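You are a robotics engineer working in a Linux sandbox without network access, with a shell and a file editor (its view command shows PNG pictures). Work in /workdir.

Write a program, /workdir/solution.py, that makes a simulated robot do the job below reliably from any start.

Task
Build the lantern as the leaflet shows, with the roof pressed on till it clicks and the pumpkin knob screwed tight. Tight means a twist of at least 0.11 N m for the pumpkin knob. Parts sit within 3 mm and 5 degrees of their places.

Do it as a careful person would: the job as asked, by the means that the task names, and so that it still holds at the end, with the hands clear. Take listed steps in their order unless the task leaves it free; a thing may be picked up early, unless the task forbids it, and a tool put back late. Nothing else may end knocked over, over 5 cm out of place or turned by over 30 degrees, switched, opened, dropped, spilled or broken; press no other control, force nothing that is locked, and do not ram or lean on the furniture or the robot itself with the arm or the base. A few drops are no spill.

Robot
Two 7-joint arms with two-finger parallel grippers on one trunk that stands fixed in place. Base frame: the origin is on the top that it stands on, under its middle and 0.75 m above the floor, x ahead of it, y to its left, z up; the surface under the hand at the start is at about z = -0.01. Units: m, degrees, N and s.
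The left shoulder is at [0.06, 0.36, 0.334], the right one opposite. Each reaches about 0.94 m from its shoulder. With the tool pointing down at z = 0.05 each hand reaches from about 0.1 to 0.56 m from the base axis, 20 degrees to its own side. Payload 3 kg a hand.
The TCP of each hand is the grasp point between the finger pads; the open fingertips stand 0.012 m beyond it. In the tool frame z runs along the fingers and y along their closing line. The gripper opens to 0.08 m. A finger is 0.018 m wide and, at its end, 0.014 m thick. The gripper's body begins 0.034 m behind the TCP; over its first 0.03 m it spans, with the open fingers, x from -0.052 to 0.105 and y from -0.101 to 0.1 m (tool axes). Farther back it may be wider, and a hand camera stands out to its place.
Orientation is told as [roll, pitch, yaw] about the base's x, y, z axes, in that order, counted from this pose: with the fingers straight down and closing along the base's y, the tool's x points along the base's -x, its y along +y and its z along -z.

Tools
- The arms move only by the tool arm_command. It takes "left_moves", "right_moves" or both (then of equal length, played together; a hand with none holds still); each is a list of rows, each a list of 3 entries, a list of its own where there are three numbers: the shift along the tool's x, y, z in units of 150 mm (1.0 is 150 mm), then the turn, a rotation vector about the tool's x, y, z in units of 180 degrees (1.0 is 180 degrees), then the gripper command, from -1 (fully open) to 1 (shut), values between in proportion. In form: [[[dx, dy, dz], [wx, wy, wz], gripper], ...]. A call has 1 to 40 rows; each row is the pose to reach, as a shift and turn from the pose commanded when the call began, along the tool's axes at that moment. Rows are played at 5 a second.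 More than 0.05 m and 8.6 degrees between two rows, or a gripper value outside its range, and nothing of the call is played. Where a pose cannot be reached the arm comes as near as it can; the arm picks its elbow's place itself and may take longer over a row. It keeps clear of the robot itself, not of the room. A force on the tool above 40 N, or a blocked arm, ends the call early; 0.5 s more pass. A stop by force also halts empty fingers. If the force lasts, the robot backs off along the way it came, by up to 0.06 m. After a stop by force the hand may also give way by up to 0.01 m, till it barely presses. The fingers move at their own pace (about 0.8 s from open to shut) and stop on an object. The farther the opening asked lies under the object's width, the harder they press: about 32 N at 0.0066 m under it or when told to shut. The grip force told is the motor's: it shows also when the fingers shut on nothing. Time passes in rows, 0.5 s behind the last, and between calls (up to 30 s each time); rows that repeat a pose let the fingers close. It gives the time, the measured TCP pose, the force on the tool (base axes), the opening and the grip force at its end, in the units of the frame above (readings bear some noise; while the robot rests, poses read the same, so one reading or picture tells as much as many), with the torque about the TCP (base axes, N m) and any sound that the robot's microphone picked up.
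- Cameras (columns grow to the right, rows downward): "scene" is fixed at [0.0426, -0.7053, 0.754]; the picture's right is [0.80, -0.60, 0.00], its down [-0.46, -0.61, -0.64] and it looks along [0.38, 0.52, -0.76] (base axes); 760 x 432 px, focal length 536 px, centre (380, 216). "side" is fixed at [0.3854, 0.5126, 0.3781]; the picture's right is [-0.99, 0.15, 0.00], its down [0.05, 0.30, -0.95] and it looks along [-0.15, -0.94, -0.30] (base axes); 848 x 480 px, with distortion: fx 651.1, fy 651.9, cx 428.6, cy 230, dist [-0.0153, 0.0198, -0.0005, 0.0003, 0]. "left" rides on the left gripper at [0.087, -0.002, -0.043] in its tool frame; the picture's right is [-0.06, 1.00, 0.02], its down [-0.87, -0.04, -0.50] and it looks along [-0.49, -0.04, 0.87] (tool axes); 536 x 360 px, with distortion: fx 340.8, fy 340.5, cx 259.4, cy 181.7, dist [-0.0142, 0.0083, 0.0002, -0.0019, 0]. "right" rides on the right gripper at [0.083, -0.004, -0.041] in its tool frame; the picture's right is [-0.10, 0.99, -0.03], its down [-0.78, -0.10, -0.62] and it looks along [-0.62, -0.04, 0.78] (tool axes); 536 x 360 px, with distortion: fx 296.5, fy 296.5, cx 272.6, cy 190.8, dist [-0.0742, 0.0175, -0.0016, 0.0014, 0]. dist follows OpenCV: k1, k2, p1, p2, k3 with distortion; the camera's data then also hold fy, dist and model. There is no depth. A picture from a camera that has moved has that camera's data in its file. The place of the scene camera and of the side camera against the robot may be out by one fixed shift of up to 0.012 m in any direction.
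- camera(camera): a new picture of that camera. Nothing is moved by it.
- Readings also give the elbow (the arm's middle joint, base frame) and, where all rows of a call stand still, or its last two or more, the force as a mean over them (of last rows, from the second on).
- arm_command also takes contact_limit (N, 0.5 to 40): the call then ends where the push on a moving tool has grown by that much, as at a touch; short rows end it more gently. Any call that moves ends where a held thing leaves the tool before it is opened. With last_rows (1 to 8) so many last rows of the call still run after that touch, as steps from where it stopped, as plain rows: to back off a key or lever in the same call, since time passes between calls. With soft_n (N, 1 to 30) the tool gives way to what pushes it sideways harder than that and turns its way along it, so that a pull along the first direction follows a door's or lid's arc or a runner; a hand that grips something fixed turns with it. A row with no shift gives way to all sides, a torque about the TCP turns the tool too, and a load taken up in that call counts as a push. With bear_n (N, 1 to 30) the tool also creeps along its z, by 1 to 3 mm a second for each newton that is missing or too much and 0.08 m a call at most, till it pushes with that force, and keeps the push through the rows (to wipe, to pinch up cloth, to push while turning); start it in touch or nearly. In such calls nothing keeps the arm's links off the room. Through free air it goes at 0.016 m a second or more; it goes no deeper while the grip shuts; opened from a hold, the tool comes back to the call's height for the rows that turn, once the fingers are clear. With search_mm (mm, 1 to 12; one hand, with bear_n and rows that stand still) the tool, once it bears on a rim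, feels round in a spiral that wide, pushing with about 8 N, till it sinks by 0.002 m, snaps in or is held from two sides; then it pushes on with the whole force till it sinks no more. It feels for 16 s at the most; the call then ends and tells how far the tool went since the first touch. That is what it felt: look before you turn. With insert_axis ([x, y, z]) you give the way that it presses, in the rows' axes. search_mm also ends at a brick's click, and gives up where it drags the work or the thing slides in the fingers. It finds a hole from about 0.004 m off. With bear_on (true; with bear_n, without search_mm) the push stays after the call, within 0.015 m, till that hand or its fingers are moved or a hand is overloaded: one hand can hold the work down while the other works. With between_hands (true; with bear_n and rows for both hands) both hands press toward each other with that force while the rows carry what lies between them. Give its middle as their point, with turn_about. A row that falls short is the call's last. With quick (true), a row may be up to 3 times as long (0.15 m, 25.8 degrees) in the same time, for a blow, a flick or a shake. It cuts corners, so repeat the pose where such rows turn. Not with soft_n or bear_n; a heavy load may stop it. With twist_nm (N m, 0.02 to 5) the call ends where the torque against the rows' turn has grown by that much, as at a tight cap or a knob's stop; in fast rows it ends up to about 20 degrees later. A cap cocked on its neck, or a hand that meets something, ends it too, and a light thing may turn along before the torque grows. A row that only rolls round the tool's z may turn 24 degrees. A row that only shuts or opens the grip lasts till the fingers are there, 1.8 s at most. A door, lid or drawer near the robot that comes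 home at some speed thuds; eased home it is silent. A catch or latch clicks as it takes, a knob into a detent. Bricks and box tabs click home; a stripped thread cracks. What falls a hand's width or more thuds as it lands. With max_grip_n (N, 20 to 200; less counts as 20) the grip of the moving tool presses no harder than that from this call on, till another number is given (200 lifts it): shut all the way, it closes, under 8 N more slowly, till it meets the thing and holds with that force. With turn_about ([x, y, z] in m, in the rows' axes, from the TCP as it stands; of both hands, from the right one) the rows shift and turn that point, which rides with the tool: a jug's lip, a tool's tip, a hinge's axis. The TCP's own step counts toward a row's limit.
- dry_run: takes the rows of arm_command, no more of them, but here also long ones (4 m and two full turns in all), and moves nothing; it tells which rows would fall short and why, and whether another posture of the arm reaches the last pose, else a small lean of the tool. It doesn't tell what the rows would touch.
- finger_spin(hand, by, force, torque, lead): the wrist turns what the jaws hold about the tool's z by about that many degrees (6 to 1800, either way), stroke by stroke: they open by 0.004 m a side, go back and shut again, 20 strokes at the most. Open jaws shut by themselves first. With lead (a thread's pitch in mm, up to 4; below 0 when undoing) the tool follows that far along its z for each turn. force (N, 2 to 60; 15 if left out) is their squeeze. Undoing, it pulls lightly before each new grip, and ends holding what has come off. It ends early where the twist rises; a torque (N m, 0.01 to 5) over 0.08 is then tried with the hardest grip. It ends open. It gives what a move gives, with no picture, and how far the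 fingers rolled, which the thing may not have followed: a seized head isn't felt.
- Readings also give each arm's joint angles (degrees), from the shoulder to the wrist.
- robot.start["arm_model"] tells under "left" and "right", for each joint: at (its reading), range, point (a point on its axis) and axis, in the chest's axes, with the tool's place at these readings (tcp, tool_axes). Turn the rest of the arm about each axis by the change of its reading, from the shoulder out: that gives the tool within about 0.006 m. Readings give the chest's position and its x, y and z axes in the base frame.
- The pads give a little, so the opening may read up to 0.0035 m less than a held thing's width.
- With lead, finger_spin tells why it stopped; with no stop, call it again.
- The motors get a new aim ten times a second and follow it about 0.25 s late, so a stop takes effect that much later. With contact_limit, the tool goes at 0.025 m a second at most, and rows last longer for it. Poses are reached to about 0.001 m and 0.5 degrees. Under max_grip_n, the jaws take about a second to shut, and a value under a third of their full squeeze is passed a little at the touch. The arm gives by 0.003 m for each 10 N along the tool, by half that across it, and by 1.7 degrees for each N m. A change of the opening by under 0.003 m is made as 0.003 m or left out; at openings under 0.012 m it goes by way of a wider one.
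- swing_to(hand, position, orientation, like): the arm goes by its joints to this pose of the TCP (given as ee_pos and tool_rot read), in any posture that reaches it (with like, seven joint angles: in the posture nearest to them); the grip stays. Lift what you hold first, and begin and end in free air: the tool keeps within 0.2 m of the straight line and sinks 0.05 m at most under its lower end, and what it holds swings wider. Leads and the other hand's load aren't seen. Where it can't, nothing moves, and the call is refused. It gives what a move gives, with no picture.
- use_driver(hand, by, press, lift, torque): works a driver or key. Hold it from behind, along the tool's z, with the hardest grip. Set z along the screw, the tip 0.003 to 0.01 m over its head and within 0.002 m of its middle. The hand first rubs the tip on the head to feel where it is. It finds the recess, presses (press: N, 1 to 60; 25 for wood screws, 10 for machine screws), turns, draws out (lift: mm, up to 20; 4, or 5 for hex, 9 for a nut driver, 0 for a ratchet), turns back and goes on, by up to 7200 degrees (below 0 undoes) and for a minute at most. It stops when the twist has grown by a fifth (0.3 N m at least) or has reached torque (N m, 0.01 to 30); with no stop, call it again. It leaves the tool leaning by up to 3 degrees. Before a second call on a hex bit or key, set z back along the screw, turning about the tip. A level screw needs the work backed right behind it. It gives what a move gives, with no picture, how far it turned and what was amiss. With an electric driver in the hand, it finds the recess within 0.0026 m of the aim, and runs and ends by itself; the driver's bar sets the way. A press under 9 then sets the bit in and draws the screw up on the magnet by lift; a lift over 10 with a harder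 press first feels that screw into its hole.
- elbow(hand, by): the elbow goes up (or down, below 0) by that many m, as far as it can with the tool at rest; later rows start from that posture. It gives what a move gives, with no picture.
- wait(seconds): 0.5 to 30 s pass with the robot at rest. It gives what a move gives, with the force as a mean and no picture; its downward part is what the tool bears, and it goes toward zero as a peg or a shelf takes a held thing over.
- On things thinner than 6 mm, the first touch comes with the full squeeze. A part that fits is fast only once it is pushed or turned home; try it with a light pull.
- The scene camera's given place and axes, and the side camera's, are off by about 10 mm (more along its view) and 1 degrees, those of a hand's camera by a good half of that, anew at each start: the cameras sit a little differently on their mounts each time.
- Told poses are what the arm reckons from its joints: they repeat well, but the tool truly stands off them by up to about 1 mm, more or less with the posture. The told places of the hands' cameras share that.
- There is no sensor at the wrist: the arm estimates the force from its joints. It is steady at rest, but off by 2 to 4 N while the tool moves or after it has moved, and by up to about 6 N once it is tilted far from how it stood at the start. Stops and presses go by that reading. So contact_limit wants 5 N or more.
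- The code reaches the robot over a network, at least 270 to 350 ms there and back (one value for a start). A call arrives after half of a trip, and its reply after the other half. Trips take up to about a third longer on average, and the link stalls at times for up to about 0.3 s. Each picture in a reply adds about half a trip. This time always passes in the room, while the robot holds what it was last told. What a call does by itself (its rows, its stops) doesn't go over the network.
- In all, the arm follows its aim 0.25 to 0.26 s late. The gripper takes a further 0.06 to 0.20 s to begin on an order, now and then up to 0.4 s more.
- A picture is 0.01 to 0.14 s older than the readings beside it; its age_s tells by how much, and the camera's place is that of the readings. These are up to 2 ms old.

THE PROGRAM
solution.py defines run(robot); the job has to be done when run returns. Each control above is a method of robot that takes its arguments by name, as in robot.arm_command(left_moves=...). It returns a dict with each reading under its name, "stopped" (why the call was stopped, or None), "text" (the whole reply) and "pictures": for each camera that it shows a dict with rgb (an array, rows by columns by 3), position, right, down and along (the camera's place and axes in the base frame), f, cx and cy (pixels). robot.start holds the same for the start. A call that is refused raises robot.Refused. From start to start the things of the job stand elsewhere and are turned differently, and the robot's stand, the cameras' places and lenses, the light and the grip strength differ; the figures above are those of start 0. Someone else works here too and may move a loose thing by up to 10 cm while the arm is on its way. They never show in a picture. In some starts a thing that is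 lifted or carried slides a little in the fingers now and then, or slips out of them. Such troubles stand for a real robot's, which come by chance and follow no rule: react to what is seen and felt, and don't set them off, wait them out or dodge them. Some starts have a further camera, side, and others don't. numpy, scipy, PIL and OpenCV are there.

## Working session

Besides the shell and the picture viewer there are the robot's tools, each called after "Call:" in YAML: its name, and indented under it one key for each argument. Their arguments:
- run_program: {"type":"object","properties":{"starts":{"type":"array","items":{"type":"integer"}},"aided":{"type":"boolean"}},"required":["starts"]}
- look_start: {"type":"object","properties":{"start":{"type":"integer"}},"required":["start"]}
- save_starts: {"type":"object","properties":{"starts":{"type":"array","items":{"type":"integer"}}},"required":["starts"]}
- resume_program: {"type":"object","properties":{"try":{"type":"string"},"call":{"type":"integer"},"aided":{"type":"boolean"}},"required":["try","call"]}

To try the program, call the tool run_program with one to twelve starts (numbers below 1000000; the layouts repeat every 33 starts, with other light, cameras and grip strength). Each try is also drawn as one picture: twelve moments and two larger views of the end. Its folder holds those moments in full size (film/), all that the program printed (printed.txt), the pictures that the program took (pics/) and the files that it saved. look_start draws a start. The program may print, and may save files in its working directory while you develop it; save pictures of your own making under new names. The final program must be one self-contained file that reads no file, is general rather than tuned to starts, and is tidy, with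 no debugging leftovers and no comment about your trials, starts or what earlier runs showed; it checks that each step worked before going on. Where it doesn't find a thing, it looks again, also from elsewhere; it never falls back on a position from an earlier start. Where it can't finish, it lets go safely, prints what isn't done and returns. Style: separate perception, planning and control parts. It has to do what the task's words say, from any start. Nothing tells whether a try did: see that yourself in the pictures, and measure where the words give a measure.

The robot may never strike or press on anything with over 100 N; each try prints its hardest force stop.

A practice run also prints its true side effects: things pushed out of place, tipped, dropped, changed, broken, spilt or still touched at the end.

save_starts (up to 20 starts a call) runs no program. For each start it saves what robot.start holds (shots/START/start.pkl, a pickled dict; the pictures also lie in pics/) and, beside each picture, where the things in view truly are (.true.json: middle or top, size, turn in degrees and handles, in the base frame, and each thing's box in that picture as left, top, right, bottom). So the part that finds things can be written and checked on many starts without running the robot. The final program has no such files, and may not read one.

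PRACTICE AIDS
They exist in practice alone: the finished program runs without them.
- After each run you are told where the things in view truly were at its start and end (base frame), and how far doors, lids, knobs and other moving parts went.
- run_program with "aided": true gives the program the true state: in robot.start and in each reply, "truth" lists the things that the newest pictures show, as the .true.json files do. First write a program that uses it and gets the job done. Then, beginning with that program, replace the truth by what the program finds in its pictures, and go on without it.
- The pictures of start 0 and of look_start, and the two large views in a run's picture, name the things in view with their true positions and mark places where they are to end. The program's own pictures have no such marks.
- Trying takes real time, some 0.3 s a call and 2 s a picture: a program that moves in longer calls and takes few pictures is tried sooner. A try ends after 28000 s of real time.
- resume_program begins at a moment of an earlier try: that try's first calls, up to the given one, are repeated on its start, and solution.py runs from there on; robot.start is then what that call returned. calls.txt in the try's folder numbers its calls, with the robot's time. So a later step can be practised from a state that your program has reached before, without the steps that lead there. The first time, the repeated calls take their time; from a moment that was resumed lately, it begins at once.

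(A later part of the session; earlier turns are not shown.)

```bash
cd /workdir && cat src/32_planner.py
```

```text
# A hand holds the named part with the grasp and brings it to the place; the postures start with a hover.
Move = namedtuple("Move", "cost hand name width grasp place postures")
HOPELESS = 20  # the cost of a move for which there is no way


def cheapest(moves):
    return min(filter(None, moves), key=lambda move: move.cost, default=None)


def price(move, most=np.inf):
    return most if move is None else min(move.cost, most)


def batches(costs, size):
    """Slices of growing length through rising costs, each with its least cost."""
    start, most = 0, 16 * size
    while start < len(costs):
        yield costs[start], slice(start, start + size)
        start, size = start + size, min(2 * size, most)


def best_move(name, grips, place, judge):
    """The cheapest move with one of the grips, or None. The judge gives costs and postures for a hand and holds."""
    best = None
    for (least, batch), hand in itertools.product(batches(grips.costs, 1), HANDS):
        if least > price(best):
            break
        costs, postures = judge(hand, grips.tools[batch])
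        costs += grips.costs[batch, None]
        k = np.unravel_index(costs.argmin(), costs.shape)
        if costs[k] < price(best):
            best = Move(costs[k], hand, name, grips.width, grips.tools[batch][k], place, postures[k])
    return best


class Planner:
    """Chooses hands, grasps, postures and points of view."""

    def __init__(self, arms, scene):
        self.arms, self.scene = arms, scene
        self.refused = {hand: [] for hand in HANDS}
        shapes = np.array([(0, -25, 0, -115, 0, 95, 0), (0, -10, 0, -50, 0, 80, 0)]) * DEG
        self.parks = {hand: np.array([shape + np.eye(7)[0] * arm.outward * bearing * DEG
                                      for shape in shapes for bearing in (0, 25, 50, 75, 100)])
                      for hand, arm in arms.items()}

    def space(self, hand, opening, other_q=None, without=(), wary=False):
        """The room for one arm and its load; with no posture given, the other arm is expected to make way."""
        arm, neighbour, scene = self.arms[hand], self.arms[other(hand)], self.scene
        fixed, held = [POLE, neighbour.foot], scene.held(hand)
        if other_q is not None:
            fixed.append(neighbour.balls(other_q).reshape(-1, 4) + (0, 0, 0, 0.01))
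        load = carried(inverse(scene.grasp(held)), SHAPES[held].balls) if held and held not in without else []
        plates = [arm.plate, neighbour.plate] if scene.caution else []
        points = np.vstack([scene.obstacles([held, *without], wary), POLE_FOOT.skin, *plates])
        return Space(arm, opening, load, points, scene.level() if scene.mapped else TALLEST,
                     np.vstack(fixed), np.vstack([arm.keep_out, neighbour.keep_out]))

    def room_between(self, hand, postures, other_postures):
        """The gap between a run of postures of the hand's arm and each of the other arm's postures."""
        balls = self.arms[hand].balls(postures)
        return np.stack([between(balls, rest).min(-1) for rest in self.arms[other(hand)].balls(other_postures)], -1)

    def resting_postures(self, hand, q, other_postures):
        """The postures in which the arm is out of the other's way, best first."""
        parks = self.parks[hand]
        costs = (3 * crowding(self.room_between(other(hand), other_postures, parks), 0.02, 0.15)
                 + 0.3 * np.linalg.norm(parks - q, axis=1))
        return parks[np.argsort(costs)[:np.isfinite(costs).sum()]]

    def _reach(self, hand, space, track, roll=0.0):
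        tracks = np.stack(track, -3)
        flat = tracks.reshape((-1,) + tracks.shape[-3:])
        costs, postures = space.reach(flat, roll)
        live = np.isfinite(costs)
        costs[live] += crowding(self.room_between(hand, postures[live], self.parks[other(hand)]).max(-1), 0.025, 0.07)
        for tool in self.refused[hand]:
            costs += 8 * ramp(np.linalg.norm((flat[:, -1] - tool) * (1, 1, 1, 15), axis=(1, 2)), 0.5, 0)
        return costs.reshape(tracks.shape[:-3]), postures.reshape(tracks.shape[:-2] + (7,))

    def _picks(self, hand, space, name, source, holds):
        tools = source @ holds
        costs, postures = self._reach(hand, space, [backed(tools, APPROACH), backed(tools, NEAR),
                                                    shifted(tools, HOP * UP), tools])
        live = np.isfinite(costs) & (tools[..., 2, 2] > -0.999) & (name not in PANES)
        for distance in (NEAR, APPROACH):
            swept = carried(shifted(source, HOP * UP - distance * tools[live, :3, 2]), SHAPES[name].balls)
            costs[live] += crowding(space.gaps(swept).min(-1), -0.003, 0.005)
        return costs, postures

    def _placings(self, hand, space, name, tools, final):
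        screwed = final and name == "knob"
        track = [shifted(tools, share * HANDLING[name].lift * UP) for share in (1, 0.4, 0)]
        costs, postures = self._reach(hand, space, track, screwed * (STROKE[0] + 10 * DEG))
        if final and name == "candle":
            eyes = (inverse(self.scene.place("frame")) @ tools @ self.arms[hand].bracket)[..., :3, 3]
            costs += 2 * SHAPES["frame"].hides(0.03 * UP, eyes.reshape(-1, 3)).reshape(costs.shape)
        if final and name in ("roof", "knob"):
            square = (tools[..., 2, 2] < -np.cos(7 * DEG))
            costs += np.where(square, 0, np.inf if screwed else 4)
        if screwed:
            costs += crowding(space.hand_room(tools[..., None, :, :] @ pose(rot=turn(2, STROKE))).min(-1), 0.003, 0.025)
        return costs, postures

    def _arrivals(self, hand, space, name, goal, holds, final=True):
        """The cost of setting the part down with each of the holds, turned in the best of the ways that look alike."""
        costs = self._placings(hand, space, name, goal @ holds, final)[0]
        return np.tile(costs.reshape(len(costs), SYMMETRY[name], -1).min(1), SYMMETRY[name])

    def transfer(self, name, source, goal, final=True, grips=None):
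        """The best way to take the part at the source and set it down at the goal; either may be left out."""
        grips = grips or grasps(name)
        spaces = {hand: self.space(hand, opening_for(grips.width), without=[name]) for hand in HANDS}
        if name == "knob" and final and goal is not None:
            grips = Grips(grips.width, grips.costs[:1], grips.tools[:1])

        def judge(hand, holds):
            costs, postures = np.zeros(holds.shape[:2]), np.zeros(holds.shape[:2])
            if source is not None:
                costs, postures = self._picks(hand, spaces[hand], name, source, holds)
            live = np.isfinite(costs).any(1)
            if goal is not None and live.any():
                costs[live] += self._arrivals(hand, spaces[hand], name, goal, holds[live], final)
            return costs, postures

        return best_move(name, grips, goal, judge)

    def retrieve(self, name):
        """The best way to get the part into a hand at all."""
        best = None
        for grips in (grasps(name), *makeshift_grasps(name)):
            if grips.costs[0] < price(best):
                best = cheapest([best, self.transfer(name, self.scene.place(name), None, grips=grips)])
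        return best

    def set_down(self, hand, name, width, grasp, place, final, attitude=pose()):
        """The best way for the hand to have the part at the place with that grasp, or None."""
        turns, space = place @ spins(SYMMETRY[name]), self.space(hand, width + 0.01, without=[name])
        goals = turns @ attitude
        costs, postures = self._placings(hand, space, name, goals @ grasp, final)
        if name == "knob" and lean_of(attitude) > DEG:
            costs += 3 * self._reach(hand, space, [turns @ righting_grip(attitude)])[0].clip(0, 6)
        k = costs.argmin()
        return Move(costs[k], hand, name, width, grasp, goals[k], postures[k]) if costs[k] < np.inf else None

    def stopover(self, hand, spots, choices):
        """The move that sets the held part on a spot, in the first of the attitudes that will do; or None."""
        scene, name = self.scene, self.scene.held(hand)
        for attitude in choices:
            moves = filter(None, (self.set_down(hand, name, scene.held_width, scene.grasp(name), spot, False, attitude)
                                  for spot in spots))
            if move := cheapest(moves) if lean_of(attitude) > DEG else next(moves, None):
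                return move
        return None

    def return_to(self, name):
        """The best way for a hand to go on working on a part that is in its seat, or None."""
        seat = self.scene.seat(name)
        return cheapest(self.set_down(hand, name, WIDTHS[name], plain_grasp(name), seat, True) for hand in HANDS)

    def floor_plan(self, without):
        """All that stands on the table but for one thing, as seen from above."""
        feet = [arm.shoulder + 0.08 * spins(48)[:, :3, 0] for arm in self.arms.values()]
        return cKDTree(np.vstack([self.scene.obstacles([without]), POLE_FOOT.skin, *feet])[:, :2])

    def free_spots(self, name, count=8):
        """Places where the part could stand clear of everything and is easy to reach."""
        spots = table_grid([(0.1, -0.75), (0.46, 0.3)], 0.01, self.scene.level()).reshape(-1, 3)
        room = self.floor_plan(name).query(spots[:, :2])[0] - np.linalg.norm(SHAPES[name].skin[:, :2], axis=1).max()
        reaches = np.array([np.linalg.norm((spots - arm.shoulder)[:, :2], axis=1) for arm in self.arms.values()])
        cost = crowding(room, 0.01, 0.07) + crowding(reaches.min(0), 0.2, 0.34) + ramp(reaches.max(0), 0.68, 0.79)
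        chosen = []
        while len(chosen) < count and np.isfinite(cost).any():
            chosen.append(spots[cost.argmin()])
            cost[np.linalg.norm(spots - chosen[-1], axis=1) < 0.07] = np.inf
        return [pose(spot) for spot in chosen]

    def relay(self, name):
        """The best way to bring the part to a free spot from which it can be fitted."""
        source, seat = self.scene.place(name), self.scene.seat(name)
        best, pick = None, price(self.transfer(name, source, None))
        onward = [(price(self.transfer(name, spot, seat)), spot) for spot in self.free_spots(name) if pick < np.inf]
        for cost, spot in sorted(onward, key=lambda entry: entry[0]):
            if cost + pick + 1 < price(best):
                move = self.transfer(name, source, spot, False)
                if cost + price(move) < price(best):
                    best = move._replace(cost=cost + move.cost)
        return best

    def _meeting(self, name, holds):
        """Moves that bring the hands to the part in the air, each hand with its (width, grasp); or None."""
        wrists = [backed(holds[hand][1], 0.2)[:3, 3] for hand in HANDS]
        across, sideways = unit(wrists[0] - wrists[1]), np.array([0, 1.0, 0])
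        x, y, z, swivel, spin = mixes((0.28, 0.4), both_ways(0, 0.12), (0.22, 0.36),
                                      both_ways(0, 30), range(0, 360, 30))
        facing = rot_exp(np.pi * unit(across + sideways + 1e-6))
        places = (pose(np.column_stack([x, y, z]), turn(2, swivel * DEG) @ turn(1, spin * DEG) @ facing)
                  @ pose(-SHAPES[name].middle))
        costs, postures = 2 * z, {hand: np.zeros((len(z), 2, 7)) for hand in HANDS}
        for hand, (_, grasp) in holds.items():
            live = np.isfinite(costs)
            track = [backed(places[live] @ grasp, distance) for distance in (APPROACH, 0)]
            extra, postures[hand][live] = self._reach(hand, self.space(hand, 0.08, without=[name]), track)
            costs[live] += extra
        for k in np.argsort(costs)[:np.isfinite(costs).sum()]:
            pairs = itertools.permutations(self.arms[hand].balls(postures[hand][k]) for hand in HANDS)
            if min(between(one[:, :Arm.LINK_BALLS], two.reshape(-1, 4)).min() for one, two in pairs) > 0.04:
                return [Move(costs[k], hand, name, *holds[hand], places[k], postures[hand][k]) for hand in holds]
        return None

    def handover(self, giver, name):
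        """Moves of the giver and the taker that leave the part in a grasp for its seat, or else with its top free."""
        scene, taker, options = self.scene, other(giver), []
        held, opening = scene.grasp(name), opening_for(WIDTHS[name])
        giving = np.vstack([carried(backed(held, distance), self.arms[giver].gripper(opening_for(scene.held_width)))
                            for distance in (0, NEAR)])
        for last, grips in zip((True, False), (grasps(name), *makeshift_grasps(name))):
            rooms = [between(carried(backed(grips.tools, distance), self.arms[taker].gripper(opening)), giving)
                     for distance in (0, NEAR, APPROACH)]
            costs = grips.costs[:, None] + 3 * crowding(np.min(rooms, axis=0), 0.008, 0.03)
            live = np.isfinite(costs).any(1)
            if last and live.any():
                space = self.space(taker, opening, without=[name])
                costs[live] += self._arrivals(taker, space, name, scene.seat(name), grips.tools[live])
            elif not last:
                costs += 3 - grips.tools[..., 2, 2]
            options += [(costs[k], grips.tools[k]) for k in zip(*np.nonzero(costs < np.inf))]
        meetings = (self._meeting(name, {giver: (scene.held_width, held), taker: (WIDTHS[name], grasp)})
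                    for _, grasp in sorted(options, key=lambda option: option[0])[:10])
        return next(filter(None, meetings), None)

    def trouble(self, name):
        """How hard it is to get the part to its seat. A pane cannot be set down on the way, only handed over."""
        seat = self.scene.seat(name)
        direct = price(self.transfer(name, self.scene.place(name), seat)) if name in PANES else np.inf
        if direct < 8:
            return direct
        return min(direct, price(self.retrieve(name), HOPELESS) + 6 * (name in PANES)
                   + 2 * price(self.transfer(name, None, seat), HOPELESS))

    def _drag(self, carrier, handle, shift):
        """The best way to shift a thing, by itself or by a part that stands in it."""
        source = self.scene.place(handle)
        grips = sliding_grips(handle, source, unit(shift)) if handle == carrier else grasps(handle)
        spaces = {(hand, part): self.space(hand, opening_for(grips.width), without=[part])
                  for hand in HANDS for part in {carrier, handle}}

        def judge(hand, holds):
            tools = source @ holds
            track = [backed(tools, APPROACH), backed(shifted(tools, shift + HOP * UP), RETREAT),
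                     shifted(tools, shift), shifted(tools, shift / 2), tools]
            costs, postures = self._reach(hand, spaces[hand, carrier], track)
            if (carrier, handle) == ("frame", "candle"):  # pulled across the closing line, it tips out of its ring
                costs += np.where(abs(tools[..., :3, 1] @ unit(shift)) > np.cos(8 * DEG), 0, np.inf)
            return costs + crowding(spaces[hand, handle].hand_room(tools), 0.002, 0.025), postures

        return best_move(handle, grips, shifted(source, shift), judge)

    def _shifts(self, carrier, length):
        """Shifts that keep a thing clear of the others. The holder goes only lengthwise and stays near its place."""
        place = self.scene.belief.place(carrier)
        homeward = (self.scene.homes[carrier] - place[:3, 3]) * (1, 1, 0)
        if carrier == "holder":
            shifts = np.outer(both_ways(0.6, 1) * length, place[:3, 1])
            shifts = shifts[np.linalg.norm(shifts - homeward, axis=1) < 0.043]
        else:
            shifts = homeward * (carrier == "frame") + length * spins(8 if carrier == "frame" else 16)[:, :3, 0]
        plan, skin = self.floor_plan(carrier), apply(place, SHAPES[carrier].balls[:, :3])
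        tracks = skin + np.linspace(0, 1, 4)[:, None, None] * shifts[:, None, None]
        close = ramp(plan.query(tracks[..., :2])[0], 0.012, 0)
        return shifts[np.all([(x <= x[:, :1] + 0.1).all(1) for x in (close.max(2), close.sum(2))], axis=0)]

    def _eased(self, name, carrier, shift):
        """The trouble with the part after that shift of the carrier."""
        belief = self.scene.belief
        start, belief.poses[carrier] = belief.poses[carrier], shifted(belief.poses[carrier], shift)
        trouble, belief.poses[carrier] = self.trouble(name), start
        return trouble

    def shove(self, name):
        """A short drag of the part itself, the holder or the frame that makes the part much easier to fit, or None."""
        belief, now = self.scene.belief, self.trouble(name)
        pane, stuck = name in PANES, now >= HOPELESS
        slides = {"candle": now > 12, "knob": now > 12 and not self.scene.caution, "roof": False}.get(
            name, stuck and abs(belief.place(name)[2, 1]) > 0.8)
        stages = ([[(name, 0.04), (name, 0.06)], [(name, 0.1)]] * bool(slides and belief.parents[name] == "table")
                  + [[("holder", 0.04), ("frame", 0.036)]] * bool(now > (5 if pane else 9))
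                  + [[("frame", 0.07)], [("frame", 0.11)]] * bool(stuck))
        fitted = [[part for part in belief.children("frame") if part in kind] for kind in (["roof"], PANES, ["candle"])]
        handles = {"holder": belief.children("holder"), "frame": next(filter(None, fitted), []), name: [name]}
        for stage in stages:
            options = [(self._eased(name, carrier, shift), carrier, shift) for carrier, length in stage
                       if handles[carrier] for shift in self._shifts(carrier, length)]
            for trouble, carrier, shift in sorted(options, key=lambda option: option[0]):
                if trouble < now - (8 if stuck else 2):
                    move = cheapest(self._drag(carrier, handle, shift) for handle in handles[carrier])
                    if price(move) < now - 1:
                        return move
        return None

    def viewpoints(self, hand, q, other_postures, targets, distance, wish):
        """Postures from which the hand's camera sees the target points, best first.

        The wish gives a cost to each direction from the targets to the camera.
        """
        arm, middle = self.arms[hand], targets.mean(0)
        space = self.space(hand, 0.08, other_postures)
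        bearing, rise, far = mixes(range(0, 360, 20), (14, 27, 42, 58, 75), (1, 1.3, 1.75))
        outward = (turn(2, bearing * DEG) @ turn(1, -rise * DEG))[:, :, 0]
        eyes = middle + distance * far[:, None] * outward
        rays = targets[:, None] + np.linspace(0.05, 0.9, 16)[:, None] * (eyes[:, None] - targets)[:, :, None]
        rays = np.pad(rays, ((0, 0),) * 3 + ((0, 1),))
        neighbour = self.arms[other(hand)]
        bodies = np.vstack([neighbour.foot, neighbour.balls(other_postures[-1], neighbour.hand)])
        hidden = (between(rays, bodies) < 0.003) | (space.gaps(rays[:, :, 7:]).min(-1) < 0.007)
        merits = np.repeat(wish(outward) + 5 * hidden.mean(1) + 1.5 * (far - 1), 6)
        tools = (looking(eyes, middle, -UP)[:, None] @ spins(6) @ inverse(arm.bracket)).reshape(-1, 4, 4)
        merits += crowding(space.hand_room(tools), 0.02, space.PLENTY)
        order, found = np.argsort(merits)[:np.isfinite(merits).sum()], []
        for least, batch in batches(merits[order], 40):
            if sum(cost < least + 1 for cost, _ in found) >= 4:
                break
            costs, postures = space.reach(tools[order[batch], None])
            costs += merits[order[batch]] + 0.12 * np.linalg.norm(postures[:, 0] - q, axis=1)
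            costs += crowding(space.arm_room(postures[:, 0]), 0.025, space.PLENTY)
            found += [entry for entry in zip(costs, postures[:, 0]) if entry[0] < np.inf]
        return [posture for _, posture in sorted(found, key=lambda entry: entry[0])[:6]]
```

View /workdir/runs/056_start379/film.png

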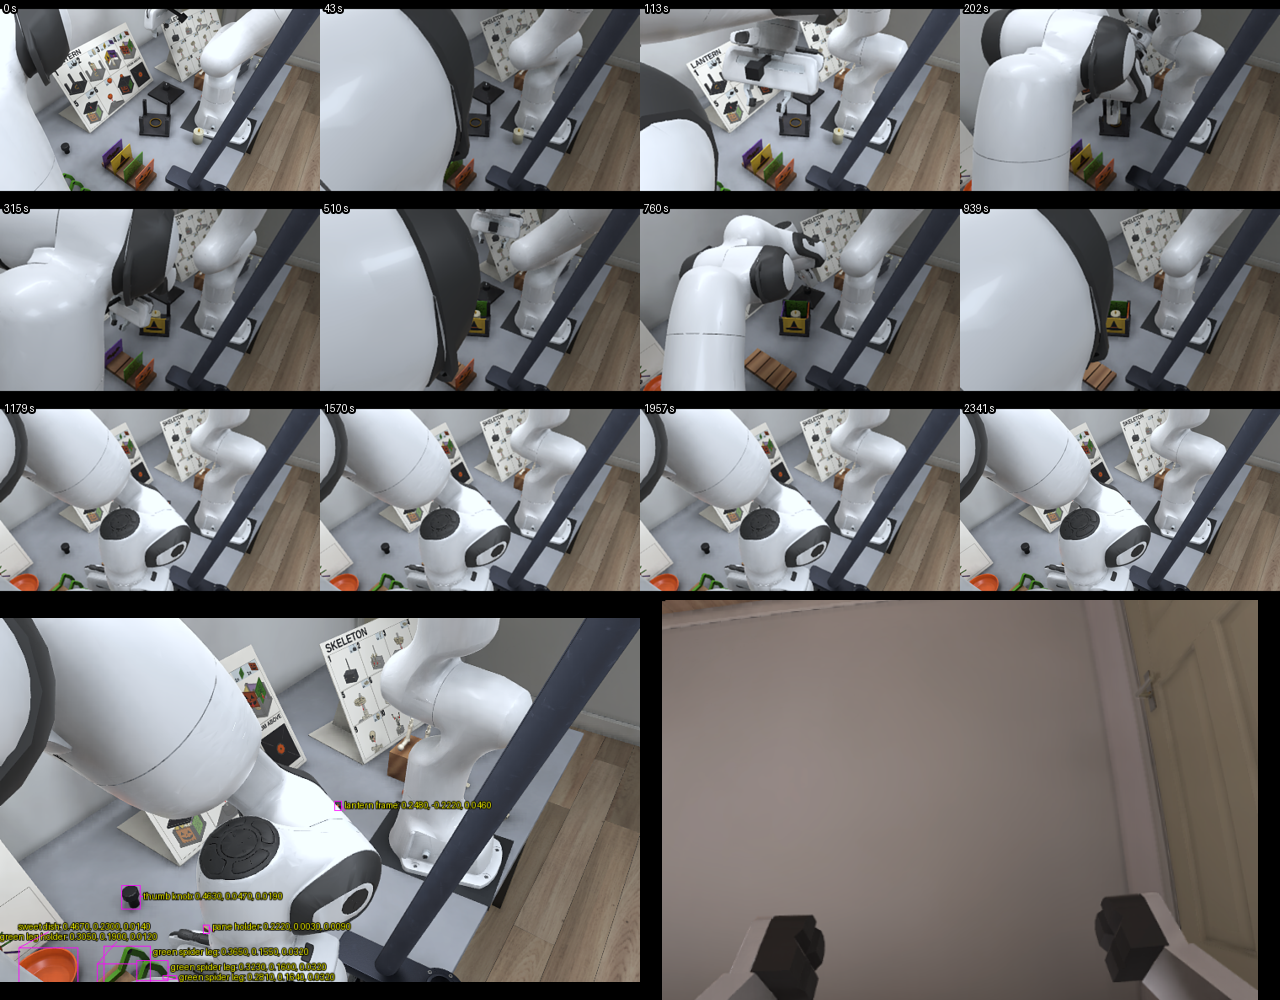

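```bash
cd /workdir && sed -n 421,547p runs/056_start379/printed.txt | cut -c1-210
```

```text
STEP roof at 392 cpu 161
  PLAN roof [('left', 'roof', 2.9, 35, [0.0, 0.0, 49.0], [-0.3, 0.2, -0.9], [-63, 72, -13, -50, -7, 130, 67]), ('left', 'roof', 2.9, 35, [0.0, 0.0, 49.0], [-0.3, 0.2, -0.9], [-63, 72, -13, -50, -7, 130, 67])]
  #393 arm_command left 712.0 [0.1861, -0.2037, 0.1381] [0.0, -30.0, -65.8] q [102  22 -21 139  13  -8   6]  F [-0.1, 1.4, -1.3] -0.1 g 0.0481 0.1 
  #394 swing_to right 714.9 [0.3269, -0.1754, 0.1498] [21.9, -48.3, 128.7] q [ -63   31   77  146    6   66 -119] dq 1 F [-1.1, -1.6, -0.1] -0.2 g 0.0801 0.0 
  #395 swing_to right 717.0 [0.2657, -0.2832, 0.2266] [64.9, 11.7, 101.7] q [-43  -3  62 145   3 102 -78] dq 1 F [-0.7, -1.7, -1.1] -0.15 g 0.0801 0.1 
  #396 swing_to right 719.8 [0.4908, -0.3604, 0.5387] [0.2, -4.9, -0.2] q [  0 -25   0 115   0  85   0] dq 0 F [-1.8, 1.3, -1.9] -0.06 g 0.0801 0.1 
  #397 arm_command left 721.3 [0.1859, -0.2037, 0.1685] [0.0, -30.0, -65.8] q [109  18 -28 140  12  -4   6]  F [0.7, 2.0, -1.8] -0.13 g 0.0481 0.0 
  #398 swing_to left 722.8 [0.2496, -0.0456, 0.0765] [9.9, -11.8, -73.0] q [106  18 -34 154  14  -1 -11] dq 2 F [-0.2, 0.2, -0.3] -0.06 g 0.0481 0.0 
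  #399 swing_to left 725.1 [0.3752, -0.3159, 0.3951] [1.5, -57.6, -66.0] q [ 72  18  -5 111  15  -7 -13] dq 1 F [-2.7, 1.4, -2.4] 0.16 g 0.0481 0.0 
  #400 swing_to left 727.5 [0.3246, -0.4003, 0.129] [0.3, -20.0, -129.3] q [ 58  58  15  63   6  50 -67] dq 2 F [0.4, 0.2, -0.6] 0.05 g 0.0481 0.1 
  #402 camera left cpu 172
  update *roof=188/194~6 knob=17/31~3
  #403 dry_run left {}
  #404 arm_command left 733.3 [0.313, -0.415, 0.0769] [0.3, -20.0, -129.2] q [ 61  66  15  56   5  49 -67]  F [0.4, 1.3, 1.5] 0.09 g 0.0481 0.0 
  #406 camera left cpu 172
  update *roof=211/280~37 knob=26/35~4
  #407 arm_command left 737.4 [0.3066, -0.422, 0.049] [0.3, -20.0, -129.2] q [ 62  71  15  51   5  49 -66]  F [-0.4, 1.2, -2.1] 0.08 g 0.0481 0.0 
  #408 arm_command left 739.4 [0.3064, -0.4215, 0.0489] [-0.1, -19.8, -129.1] q [ 62  72  15  50   5  50 -66]  F [-0.9, 0.5, -1.7] 0.1 g 0.0348 36.3 
  #409 arm_command left 742.6 [0.3215, -0.4041, 0.1302] [0.0, -19.9, -129.1] q [ 58  59  16  62   5  51 -66]  F [-0.7, -0.4, -1.4] -0.04 g 0.0348 36.4 
STEP roof at 409 cpu 172
  #410 swing_to left 744.1 [0.2901, -0.3996, 0.0995] [-0.1, -19.9, -120.1] q [ 61  56  14  72   6  40 -57] dq 3 F [-0.9, -0.3, -1.2] -0.02 g 0.0348 36.8 
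  #411 dry_run left {}
  #413 camera left cpu 172
  update *roof=72/98~1
  #414 arm_command left 749.6 [0.29, -0.4003, 0.0535] [0.2, -19.4, -120.1] q [ 62  62  14  69   5  38 -57]  F [-0.8, -0.1, -2.0] 0.06 g 0.0348 36.4 
  #415 arm_command left 751.7 [0.29, -0.4005, 0.0492] [0.1, -19.6, -120.1] q [ 62  62  14  69   5  38 -57]  F [-0.6, 0.0, 0.3] 0.2 g 0.0348 36.7 
  #416 arm_command left 753.2 [0.29, -0.4006, 0.0481] [0.1, -19.6, -120.1] q [ 62  62  14  69   5  38 -57]  F [-1.1, -0.7, 0.3] 0.18 g 0.0478 0.2 
  #417 arm_command left 755.5 [0.2975, -0.3872, 0.1056] [0.1, -19.6, -120.1] q [ 61  54  13  76   8  39 -58]  F [0.0, -0.5, 0.1] 0.04 g 0.0478 0.1 
STEP roof at 417 cpu 172
  PLAN roof [('left', 'roof', 1.7, 35, [0.0, 0.0, 47.0], [0.0, 0.0, -1.0], [-58, 78, -37, -43, 39, 112, 51]), None]
  #418 arm_command left 760.2 [0.2973, -0.3872, 0.1054] [0.1, -19.6, -120.1] q [ 61  54  13  76   8  39 -58]  F [0.1, -0.6, 0.1] 0.03 g 0.0478 0.1 
  #419 swing_to left 762.1 [0.3096, -0.3833, 0.1258] [-1.1, -2.2, -132.7] q [ 56  63  29  56 -25  67 -53] dq 1 F [-2.1, -0.8, 0.7] -0.01 g 0.0478 0.1 
  #420 swing_to left 763.4 [0.2902, -0.3993, 0.1317] [-0.1, -0.1, -135.0] q [ 56  68  37  48 -36  73 -51] dq 2 F [1.5, 1.2, -0.1] -0.08 g 0.0478 0.0 
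  #422 camera left cpu 176
  update frame=5/18~13 knob=15/19~2 *roof=211/218~3
  #423 dry_run left {}
  #424 arm_command left 769.2 [0.2897, -0.4009, 0.0768] [-0.1, -0.1, -135.0] q [ 58  74  36  45 -36  69 -51]  F [2.1, 0.1, 1.8] 0.1 g 0.0478 0.2 
  #426 camera left cpu 176
  update *roof=242/268~26
  #427 arm_command left 773.5 [0.2903, -0.4011, 0.0466] [-0.1, -0.1, -135.0] q [ 59  78  34  42 -36  68 -52]  F [0.4, -0.1, 1.4] -0.01 g 0.0478 0.1 
  #428 arm_command left 775.2 [0.2903, -0.4011, 0.0468] [-0.1, -0.1, -135.0] q [ 59  78  34  42 -36  68 -52]  F [-0.1, 0.5, 2.4] 0.03 g 0.0351 37.4 
  #429 arm_command left 778.4 [0.29, -0.4008, 0.1321] [-0.1, -0.1, -135.0] q [ 57  68  36  47 -35  73 -51]  F [0.8, 0.1, -1.7] -0.21 g 0.0351 37.0 
STEP roof at 429 cpu 176
  #430 arm_command left 780.6 [0.29, -0.4011, 0.2014] [-0.2, -0.1, -135.0] q [ 58  65  36  43 -33  80 -53]  F [-0.1, -1.0, -2.5] -0.01 g 0.0351 37.1 
  #431 swing_to left 783.4 [0.3824, -0.3104, 0.2201] [4.3, 9.6, -87.7] q [ 55  51  20  59 -22  81 -14] dq 1 F [-2.6, 0.7, -1.8] -0.17 g 0.0351 37.4 
  #432 swing_to left 786.2 [0.4074, -0.11, 0.362] [29.1, 39.1, -84.0] q [ 66  19   1  92 -39  96 -22] dq 2 F [1.1, 3.9, -0.7] -0.28 g 0.0351 37.2 
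  #433 swing_to left 788.9 [0.3576, 0.2803, 0.7277] [5.4, 16.4, -4.5] q [  8 -11   7  65  -2 143   8] dq 1 F [1.6, 0.2, -2.3] -0.08 g 0.0351 36.7 
  #434 swing_to left 790.9 [0.4704, 0.3593, 0.9041] [-0.2, -39.9, 0.1] q [  4 -10  -2  50  -1 100   0] dq 4 F [-1.1, 1.2, -3.4] -0.23 g 0.0351 36.8 
  #435 swing_to right 793.3 [0.3537, -0.7109, 0.739] [0.3, -22.3, -50.2] q [-48 -17  -2  82   0  93   0] dq 2 F [0.4, 1.4, -3.4] -0.18 g 0.0801 0.0 
  #436 swing_to right 796.1 [-0.0116, -0.7643, 0.9043] [0.0, -40.2, -100.0] q [-104  -11    2   51    1   99    0] dq 4 F [-0.7, -0.7, -0.9] 0.01 g 0.0801 0.1 
  #437 swing_to left 799.2 [0.443, -0.1268, 0.6465] [7.5, -23.3, -63.5] q [28  2 26 78 -4 76 -8] dq 14 F [-0.5, -1.8, -3.8] 0.06 g 0.0351 37.1 
  #438 swing_to left 802.3 [0.2483, -0.2226, 0.1827] [0.0, 0.1, -110.9] q [ 73  21  -1 113   1  46 -39] dq 1 F [0.9, 0.3, -1.2] -0.14 g 0.0351 36.9 
  #439 dry_run left {}
  #441 camera left cpu 187
  update *frame=0/0~0 *roof=146/155~9
  update *frame=0/0~0 *roof=146/155~9
Setback: the frame was not where it had been
STEP roof at 441 cpu 187
  #442 swing_to left 817.6 [0.3579, -0.0928, 0.3026] [-6.5, 9.4, -69.5] q [ 49   7   6 113   4  71 -15] dq 1 F [0.8, -0.2, -1.8] 0.03 g 0.0351 36.8 
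  #443 swing_to left 820.7 [0.4917, 0.3597, 0.5392] [-0.1, -4.9, -0.3] q [  0 -25   0 115   0  85   0] dq 0 F [0.2, 1.4, -1.5] -0.06 g 0.0351 36.7 
  #444 swing_to right 823.5 [0.2979, -0.7034, 0.7701] [-5.6, -21.8, -54.7] q [-57 -19   3  78  -5  99   0] dq 3 F [-0.9, 0.5, -2.3] 0.09 g 0.0801 0.1 
  #445 swing_to right 825.7 [0.4346, -0.436, 0.6215] [-11.9, -3.0, -10.4] q [-15 -27   7 104  -9 100   0] dq 1 F [-1.1, -0.1, -0.5] 0.01 g 0.0801 0.0 
  #446 swing_to right 827.8 [0.3403, -0.2543, 0.3241] [16.2, 44.4, 34.1] q [ 17 -12   0 133   4 105 -11] dq 1 F [-1.5, -0.6, 0.1] 0.02 g 0.0801 0.1 
  #448 camera right cpu 188
  #449 swing_to right 832.2 [0.2555, -0.0566, 0.2871] [-45.6, 48.4, 11.3] q [ 57  12   4 115  -5 115  29] dq 4 F [-1.1, -0.9, -0.3] -0.06 g 0.0801 0.0 
  #451 camera right cpu 188
  find frame [0.75 0.75 0.74 0.74]
STEP roof at 451 cpu 192
  #452 swing_to right 840.3 [0.5045, -0.2129, 0.7135] [-0.8, -7.2, 6.0] q [ 12  -5   7  67  -2 111  12] dq 3 F [-1.5, 1.0, -0.9] 0.17 g 0.0801 0.1 
  #453 swing_to right 842.9 [0.4017, -0.6528, 0.8083] [1.3, -23.4, -47.1] q [-42  -8   2  59  -1 106   6] dq 4 F [0.5, 2.6, -2.1] -0.13 g 0.0801 0.0 
  #454 swing_to right 845.7 [-0.0116, -0.7641, 0.9046] [0.0, -40.0, -100.2] q [-100  -10    0   50    0  100    0] dq 0 F [-0.8, 0.1, -2.6] 0.05 g 0.0801 0.0 
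  #455 swing_to left 848.4 [0.432, 0.058, 0.3295] [-11.1, 7.5, -49.0] q [ 28  -6   8 124  10  72 -17] dq 1 F [1.1, -1.2, -2.7] -0.12 g 0.0351 37.0 
  #456 swing_to left 851.5 [0.2476, -0.2232, 0.1812] [0.1, -0.1, -111.1] q [ 74  21  -2 113   1  45 -40] dq 2 F [0.7, 0.8, -1.5] -0.06 g 0.0351 36.9 
  #457 dry_run left {}
  #459 camera left cpu 203
  update *roof=134/144~9 *frame=0/0~0
  update *roof=135/144~8 *frame=0/0~0
Setback: the frame was not where it had been
STEP roof at 459 cpu 203
  #460 swing_to left 866.6 [0.4746, 0.0061, 0.4719] [-1.0, -17.1, -47.0] q [ 36 -13   4 118   5  59 -10] dq 1 F [-1.3, 0.6, 0.7] 0.04 g 0.0351 37.1 
  #461 swing_to left 868.6 [0.491, 0.3608, 0.5393] [0.2, -5.0, -0.3] q [  0 -25   0 115   0  85   0] dq 0 F [-1.4, 0.7, -1.4] -0.01 g 0.0351 37.1 
  #462 swing_to right 871.4 [0.3175, -0.7179, 0.6946] [2.2, -8.0, -48.6] q [-54 -14  -1  80   3 106  -6] dq 2 F [-1.4, 1.1, -1.5] -0.06 g 0.0801 0.0 
  #463 swing_to right 873.9 [0.4268, -0.4111, 0.4964] [13.8, 21.6, 4.6] q [-13 -17   0 111   8 111 -13] dq 0 F [0.3, 0.6, 0.1] 0.06 g 0.0801 0.0 
  #464 swing_to right 875.9 [0.34, -0.2545, 0.3239] [16.3, 44.5, 34.3] q [ 17 -12   1 133   4 105 -11] dq 1 F [0.3, -1.5, -0.4] -0.13 g 0.0801 0.0 
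  #466 camera right cpu 203
  #467 swing_to right 880.6 [0.2553, -0.0569, 0.2877] [-45.0, 48.4, 11.7] q [ 57  12   3 115  -5 115  28] dq 3 F [-0.3, -0.2, -1.0] -0.15 g 0.0801 0.0 
  #469 camera right cpu 204
  find frame [0.75 0.75 0.75 0.74]
STEP roof at 469 cpu 207
  #470 swing_to right 888.4 [0.3917, -0.2143, 0.471] [-19.6, 27.6, 8.7] q [ 32 -14  -2 112 -10 114  15] dq 1 F [-1.1, 1.3, -1.2] 0.06 g 0.0801 0.1 
  #471 swing_to right 891.4 [0.4125, -0.6327, 0.6753] [-3.7, -4.6, -44.3] q [-32 -12  -2  81  -5 107   8] dq 1 F [0.1, 2.1, -1.0] -0.19 g 0.0801 0.2 
  #472 swing_to right 894.5 [-0.0113, -0.7639, 0.9044] [0.2, -40.1, -100.0] q [-102  -10    1   51    1  100    0] dq 2 F [-0.6, 0.0, -2.2] -0.19 g 0.0801 0.0 
  #473 swing_to left 896.2 [0.4735, 0.1778, 0.5005] [0.8, -12.5, -24.2] q [ 15 -27   7 125   3  70  -3] dq 0 F [-3.1, 0.1, -3.8] -0.08 g 0.0351 36.5 
  #474 swing_to left 899.0 [0.2477, -0.2237, 0.1813] [0.1, -0.1, -110.7] q [ 74  22  -2 113   1  45 -39] dq 2 F [0.3, 0.0, -0.5] -0.11 g 0.0351 36.9 
  #475 dry_run left {}
  #477 camera left cpu 218
  update *roof=135/143~7 *frame=0/0~0
  update *roof=135/143~7 *frame=0/0~0
Setback: the frame was not where it had been
STEP roof at 477 cpu 218
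  #478 swing_to left 913.3 [0.2217, -0.2401, 0.2517] [-4.9, -5.5, -108.6] q [ 66  16   8 110   6  52 -39] dq 2 F [0.3, 1.8, -1.7] -0.07 g 0.0351 37.1 
  #479 swing_to left 916.8 [0.5054, 0.23, 0.5668] [1.3, -16.6, -17.3] q [  8 -26   7 115   3  74  -3] dq 0 F [-1.0, 1.9, -0.8] -0.15 g 0.0351 36.8 
  #480 swing_to left 918.8 [0.4908, 0.3597, 0.539] [-0.3, -5.0, 0.0] q [  0 -25   0 115   0  85   0] dq 0 F [0.1, 0.7, -2.0] 0.02 g 0.0351 37.4 
  #481 swing_to right 921.4 [0.2243, -0.7344, 0.7419] [1.9, -14.4, -65.1] q [-64 -18  -3  79   1 105  -1] dq 0 F [-1.6, 0.4, -1.4] -0.13 g 0.0801 0.0 
  #482 swing_to right 923.5 [0.3505, -0.5425, 0.5742] [5.1, 10.8, -28.6] q [-26 -27  -6 108   2 110  -2] dq 0 F [-1.0, 0.1, -2.0] 0.03 g 0.0801 0.0 
  #483 swing_to right 925.9 [0.3407, -0.2546, 0.3242] [16.5, 44.2, 34.4] q [ 17 -12   1 133   4 105 -11] dq 1 F [-1.4, -0.9, 0.8] -0.18 g 0.0801 0.1 
  #485 camera right cpu 219
  #486 swing_to right 930.5 [0.2556, -0.0571, 0.2874] [-45.2, 48.2, 11.5] q [ 59  12   1 116  -5 115  28] dq 1 F [-0.7, -0.4, -1.0] 0.03 g 0.0801 0.0 
  #488 camera right cpu 219
  find frame [0.75 0.75 0.75 0.74]
STEP roof at 488 cpu 223
  #489 swing_to right 938.8 [0.4909, -0.36, 0.5395] [0.1, -5.1, 0.2] q [  0 -25   0 115   0  85   0] dq 0 F [-0.9, 1.8, -2.2] -0.09 g 0.0801 0.1 
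  #490 swing_to left 947.1 [0.4145, 0.1388, 0.666] [35.1, -37.4, -61.7] q [ 57 -45 -10 126 -39  59   6] dq 2 F [-1.7, 2.0, -0.5] -0.38 g 0.0351 37.0 
  # swing_to REFUSED it found no way there; nothing moved
  #492 swing_to left 953.9 [0.1042, 0.1716, 0.9589] [117.0, -25.8, -141.6] q [ 122  -61    3  118 -106   74   -1] dq 47 F [-4.9, 0.0, -1.1] 0.26 g 0.0351 37.1 
  #493 swing_to left 959.1 [-0.1958, 0.6626, 0.8168] [174.7, 26.4, 136.0] q [ 148  -80   42  133 -153   43   53] dq 13 F [-3.6, -4.5, 0.7] -0.18 g 0.0351 36.9 
  #494 swing_to left 961.4 [-0.2829, 0.1841, 0.594] [95.6, 8.1, 127.3] q [ 147  -56    1  148 -149    8   52] dq 2 F [-2.6, -4.5, -0.4] 0.07 g 0.0351 37.2 
  #495 swing_to left 963.8 [-0.1655, 0.2076, 0.2164] [24.4, -19.8, 129.2] q [ 148  -23  -33  165 -141  -24   35] dq 6 F [-0.9, -0.7, -0.2] 0.01 g 0.0351 37.1 
  #496 swing_to left 966.1 [0.1, 0.1606, 0.096] [-0.1, 0.1, 135.0] q [ 149    9  -81  162 -151  -19   -4] dq 1 F [0.5, 0.7, -0.8] -0.07 g 0.0351 36.5 
  #497 dry_run left {}
  #499 camera left cpu 234
  update *roof=148/155~7
  #500 arm_command left 972.2 [0.1, 0.16, 0.051] [0.0, 0.0, 135.1] q [  98   11  -39  167 -121   -8  -44]  F [-0.5, 0.5, -0.6] -0.1 g 0.0351 37.2 
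  #501 arm_command left 974.5 [0.0998, 0.1594, 0.0462] [0.0, 0.0, 135.1] q [  87   11  -28  167 -120   -6  -46]  F [5.1, 4.7, 27.6] -0.12 g 0.0351 36.6 {'stopped': "stopped in row 6 (left hand): the force on th
  #502 arm_command left 976.0 [0.0998, 0.1594, 0.0465] [0.1, 0.0, 135.1] q [  87   11  -28  167 -120   -6  -46]  F [2.1, 0.7, -1.6] -0.12 g 0.0481 0.1 
  #503 arm_command left 978.5 [0.0999, 0.16, 0.1063] [0.2, 0.0, 135.1] q [ 162    7  -91  161 -158  -20    4]  F [-1.0, 0.5, -3.1] 0.05 g 0.0481 0.1 
STEP roof at 503 cpu 234
```

```bash
cd /workdir && cat src/28_scene.py && cat src/40_rig.py
```

```text
class Scene:
    """What is known about the table: where the parts are and what else stands there."""

    STANCE = spread(0.5, 0.5, 0.5, 0.08, 0.08, 0.08)
    GRIP = spread(0.5, 0.1, 0.5, 0.15, 0.5, 0.15)
    CLOSE, FAR = (12, 8, 5, 3, 2, 2), (30, 22, 15, 10, 6, 3, 2, 2)  # how far a fit looks for edges, in pixels

    def __init__(self):
        self.belief, self.stances, self.serial = Belief(), {}, itertools.count()
        self.clutter, self.mapped, self.homes, self.fallen = np.zeros((0, 4)), False, {}, set()
        self.missing = [name for name in CUES if name not in PANES]
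        self.unseen = set()  # the parts that did not show when they last should have
        self.excuse, self.caution, self.held_width = 0.0, 1.0, 0.0
        self.belief.put("table", None, pose((0, 0, -0.005)), spread(0, 0, 8))
        for hand in HANDS:
            self.belief.put(hand, None, pose(), spread(4, 4, 5, 0.5, 0.5, 0.5))

    def level(self):
        return self.belief.place("table")[2, 3]

    def seat(self, name):
        return self.belief.place(SEATS[name][0]) @ SEATS[name][1]

    def place(self, name):
        """The part's pose; a pane that leans in the holder gives way, and counts as upright."""
        place = self.belief.place(name)
        if self.belief.parents[name] != "holder":
            return place
        pivot = (0.005 + 0.03 * ramp(lean_of(place), 5 * DEG, 11 * DEG)) * UP
        return upright(*apply(place, pivot) - pivot, yaw_of(place))

    def free_slots(self):
        """The places in the holder where no pane stands."""
        taken = np.array([self.belief.poses[pane][1, 3] for pane in self.belief.children("holder")])
        return [self.belief.place("holder") @ slot for slot in HOLDER_SLOTS if all(abs(taken - slot[1, 3]) > 0.01)]

    def base_of(self, name):
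        """The thing on the table that carries the part, or the part itself."""
        return self.belief.chain(name)[1]

    def held(self, hand):
        """The part in this hand, if any."""
        holds = hand in self.stances and self.belief.parents.get("grip") == self.stances[hand][0]
        return self.belief.children("grip")[0] if holds else None

    def grasp(self, name):
        """The tool's pose in the frame of the part that it holds."""
        return inverse(self.belief.poses["grip"] @ self.belief.poses[name])

    def stand(self, hand, q, told):
        """Notes a hand's posture. The error of its told pose changes as far as the posture does."""
        belief, node = self.belief, next(self.serial)
        if hand in self.stances:
            old, old_q, old_told = self.stances[hand]
            share = np.exp(-np.linalg.norm(q - old_q) / (200 * DEG) - 0.01)
            kept = blend(pose(), inverse(old_told) @ belief.poses[old], share)
            belief.put(node, None, told @ kept, self.STANCE * np.sqrt(1 - share ** 2))
            belief.inherit(node, old, share)
            belief.parents = {child: node if parent == old else parent for child, parent in belief.parents.items()}
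        else:
            belief.put(node, None, told, self.STANCE)
        self.stances[hand] = node, q, told
        return node

    def play(self, name):
        return play(name, self.belief.parents[name], self.belief.poses[name])

    def take(self, hand, name, grasp, width):
        self.belief.put("grip", self.stances[hand][0], pose(), self.GRIP)
        self.belief.put(name, "grip", inverse(grasp), np.zeros(6))
        self.fallen -= {name} - {"knob"}  # how a round knob sits in the fingers cannot be seen well enough
        self.held_width = width
        self.unsettle(name)

    def leave(self, name, parent, local):
        """Notes that the part now stands on the table or in another part."""
        if self.belief.parents[name] == "grip":
            self.belief.drop("grip")
        self.belief.put(name, parent, local, play(name, parent, local) / (1 + 2 * (parent == "roof")))

    def miss(self, name):
        """Notes that the thing that carries the part has to be found again. A knob that has moved may have tipped."""
        if self.belief.parents[name] != "grip" and self.base_of(name) not in self.missing:
            self.missing.append(self.base_of(name))
            self.fallen |= {self.base_of(name)} & {"knob"}

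    def lose(self, name):
        """Notes that the part may have fallen."""
        self.leave(name, "table", pose(self.belief.place(name)[:3, 3] * (1, 1, 0)))
        self.fallen.add(name)
        self.miss(name)

    def unsettle(self, name, scale=1.0):
        """Allows for the part to have slipped in the fingers or to have been nudged."""
        parent = self.belief.parents[name]
        if parent == "grip":
            wobble = 3 * (self.held_width != WIDTHS[name])
            self.belief.loosen("grip", scale * spread(2, 0, 2, wobble, 0.3 if name == "knob" else 3))
            self.belief.loosen(name, scale * spread(0, 0, 0, yaw=4 * (name == "roof")))
        else:
            self.belief.loosen(self.base_of(name), scale * 0.3 * self.play(self.base_of(name)))
            if parent != "table":
                self.belief.loosen(name, min(scale, 1) * self.play(name))

    def _second_guesses(self, doubtful):
        """Beliefs from which to look again for these parts, and how far. A held part may have slid down."""
        for name in doubtful:
            self.unsettle(name, 3)
        guesses = [(self.belief.copy(), self.FAR)]
        for sag in (0.007, 0.014, 0.021) * any(self.belief.parents[name] == "grip" for name in doubtful):
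            prior = self.belief.copy()
            prior.poses["grip"] = prior.poses["grip"] @ pose(prior.place("grip")[2, :3] * (-sag, 0, -sag))
            guesses.append((prior, self.CLOSE))
        return guesses

    def update(self, views, names):
        """Takes in the views. Returns those of the named parts, and of their bases, that should show but do not."""
        parents, guesses, trials, handicap = self.belief.parents, [(self.belief.copy(), self.CLOSE)], [], 0
        bases = [self.base_of(name) for name in names if parents[name] != "grip"]
        for prior, reaches in guesses:
            belief, tally = fit(prior, views, prior.parts(), reaches)
            DEBUG("update", views, belief, tally, names)
            shown = [part for part, counts in tally.items() if counts[:, 1].sum() > 20]
            sought = [part for part in (*bases, *names) if part in shown or part in bases and part in names]
            merit = sum(support(tally[part]) for part in sought) - handicap
            trials.append((merit, prior, reaches, belief, tally, shown, sought))
            doubtful = [part for part in dict.fromkeys(sought) if support(tally[part]) < CONFIRMED]
            if doubtful and not handicap:
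                handicap = 0.07 + 5 / max(20, *(tally[part][:, 1].sum() for part in doubtful))
                guesses += self._second_guesses(doubtful)
        _, prior, reaches, self.belief, tally, shown, sought = max(trials, key=lambda trial: trial[0])
        confirmed = [part for part, counts in tally.items()
                     if support(counts, max(self.excuse, 0.7 * (parents[part] != "table"))) > STILL_THERE]
        if set(shown) - set(confirmed):
            self.belief = fit(prior, views, confirmed, reaches)[0]
        DEBUG("chosen", views, self.belief)
        self.unseen = (self.unseen | set(shown)) - set(confirmed)
        return [part for part in sought if part not in confirmed]

    def lower(self, name, depth):
        """Notes that the part should have sunk by that much."""
        self.belief.poses[name] = shifted(self.belief.poses[name], -depth * UP)
        self.belief.loosen(name, np.pad((0.2, 0.2, 0.7), (0, 3)) * depth)

    def turned_along(self, views, angle):
        """Follows the frame, which may have turned clockwise by up to that angle. Returns how far it did."""
        self.age()
        before, trials = self.belief.poses["frame"], []
        group = [part for part in self.belief.parts() if "frame" in self.belief.chain(part)]
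        for guess in np.arange(0, max(angle - 8 * DEG, -85 * DEG), -8 * DEG):
            prior = self.belief.copy()
            prior.poses["frame"] = before @ pose(rot=turn(2, guess))
            prior.loosen("frame", 0.3 * self.play("frame"))
            belief, tally = fit(prior, views, group, self.CLOSE)
            trials.append((support(np.vstack(list(tally.values()))), belief))
            DEBUG("update", views, belief, tally, [])
            if trials[-1][0] > 0.62:
                break
        self.belief = max(trials, key=lambda trial: trial[0])[1]
        return wrap(yaw_of(inverse(before) @ self.belief.poses["frame"]), np.pi / 2)

    def age(self):
        """Lets old measurements fade, so that an error in them does not last."""
        belief, current = self.belief, [stance[0] for stance in self.stances.values()]
        for node in [node for node in belief.poses if isinstance(node, int) and node not in current]:
            belief.drop(node)
        for part in belief.children("table"):
            belief.loosen(part, 0.015 * self.play(part))
        for pane in belief.children("holder"):
            belief.loosen(pane, 0.25 * IN_HOLDER)

    def search(self, views, name):
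        """Looks for a part anywhere on the table."""
        belief = find(self.belief, views, name, name in self.fallen)
        if belief:
            dragged = self.belief.place(name)[:3, 3] - self.homes[name] if name in self.homes else 0
            self.belief, self.homes[name] = belief, belief.place(name)[:3, 3] - dragged
            self.missing = [thing for thing in self.missing if thing != name]
        return belief is not None

    def dare_more(self):
        """Stops counting the next most doubtful class of clutter as an obstacle."""
        self.caution = max(self.caution - 0.7, 0)

    def obstacles(self, without=(), wary=False):
        """Points on everything, but for the given nodes and what they carry; if wary, also on what is only guessed."""
        parts = [part for part in self.belief.parts() if not set(self.belief.chain(part)) & set(without)]
        return np.vstack([self.clutter[self.clutter[:, 3] <= max(self.caution, wary), :3]]
                         + [apply(self.place(part), SHAPES[part].skin) for part in parts])


# ======================================================================================
# CONTROL
# ======================================================================================

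class Setback(Exception):
    """A step did not work out; another attempt may."""


class NoWay(Setback):
    """An arm cannot get to where it should go."""


class Rig:
    """The robot's calls, in poses and metres."""

    GIVE = 0.0003  # metres for each newton along the tool

    def __init__(self, robot):
        self.robot, self.reading, self.clicked = robot, robot.start, False
        self.arms = {hand: Arm(hand, robot.start) for hand in HANDS}
        self.aim = {hand: self.tool(hand) for hand in HANDS}
        self.opening = {hand: self.width(hand) for hand in HANDS}

    def tool(self, hand):
        return tool_pose(self.reading, hand)

    def joints(self, hand):
        return self.arms[hand].from_reading(self.reading[hand + "_joint angles"])

    def width(self, hand):
        return self.reading[hand + "_gripper_width"]

    def elbow(self, hand):
        return np.array(self.reading[hand + "_elbow"])

    def force(self, hand):
        return np.array(self.reading[hand + "_contact_force"])

    def balls(self):
        return np.vstack([TRUNK] + [rows for hand, arm in self.arms.items()
                                   for rows in (arm.foot, arm.balls(self.joints(hand), arm.gripper(self.width(hand))))])

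    def rest(self, seconds=0.5):
        self.reading = self.robot.wait(seconds=seconds)

    def picture(self, hand):
        return self.robot.camera(camera=hand)["pictures"][hand]

    def _rows(self, hand, poses, step, hold):
        here, axes = self.aim[hand], self.aim[hand][:3, :3]
        rows, last, grip = [], np.zeros(6), float(np.clip(1 - self.opening[hand] / 0.04, -1, 1))
        for target in poses:
            move = np.append((target[:3, 3] - here[:3, 3]) @ axes, rot_log(axes.T @ target[:3, :3]))
            count = max(np.linalg.norm((move - last)[:3]) / step, np.linalg.norm((move - last)[3:]) / (8 * DEG))
            rows += list(np.linspace(last, move, int(count) + 2)[1:])
            last = move
        return {hand + "_moves": [[(row[:3] / 0.15).tolist(), (row[3:] / np.pi).tolist(), grip]
                                  for row in rows + [last] * hold]}

    def _call(self, control, **arguments):
        try:
            return control(**arguments)
        except self.robot.Refused as refusal:
            raise Setback(f"the robot refused: {refusal}") from None

    def can_go(self, hand, *poses):
        reply = self._call(self.robot.dry_run, **self._rows(hand, poses, 0.02, 0))
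        return not any("fall short" in key for key in reply)

    def go(self, hand, *poses, step=0.012, hold=1, **options):
        """Moves the tool in straight lines through the poses. Returns why it stopped early, if it did."""
        self.reading = self._call(self.robot.arm_command, **self._rows(hand, poses, step, hold), **options)
        self.clicked |= any(sound in str(self.reading.get("heard")) for sound in ("snap", "click"))
        stopped = self.reading["stopped"] or next((key for key in self.reading if "out of reach" in key), None)
        self.aim[hand] = self.tool(hand) if stopped else poses[-1]
        return stopped

    def grip(self, hand, opening):
        self.opening[hand] = opening
        self.go(hand, self.aim[hand])

    def swing(self, hand, stops):
        """Moves the joints straight through the postures. Returns the posture that it could not pass, if any."""
        arm, path = self.arms[hand], [self.joints(hand)]
        for stop in stops:
            path += list(np.linspace(path[-1], stop, int(abs(stop - path[-1])[:6].max() / (70 * DEG)) + 2)[1:])
        for last, q in zip(path, path[1:]):
            tool = arm.tool(q)
            angles = Rotation.from_matrix(tool[:3, :3] @ TOOL_DOWN).as_euler("xyz", degrees=True)
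            try:
                self.reading = self.robot.swing_to(hand=hand, position=tool[:3, 3].tolist(),
                                                   orientation=angles.tolist(), like=arm.to_reading(q).tolist())
            except self.robot.Refused:
                return (last + q) / 2
            self.aim[hand] = self.tool(hand)
            if self.reading["stopped"]:
                raise Setback(f"a swing fell short: {self.reading['stopped']}")
            if gap(self.tool(hand), tool)[0] > 0.01 or abs(self.joints(hand) - q)[[1, 3, 5]].max() > 12 * DEG:
                return (last + q) / 2
            self.aim[hand] = tool
        return None
```

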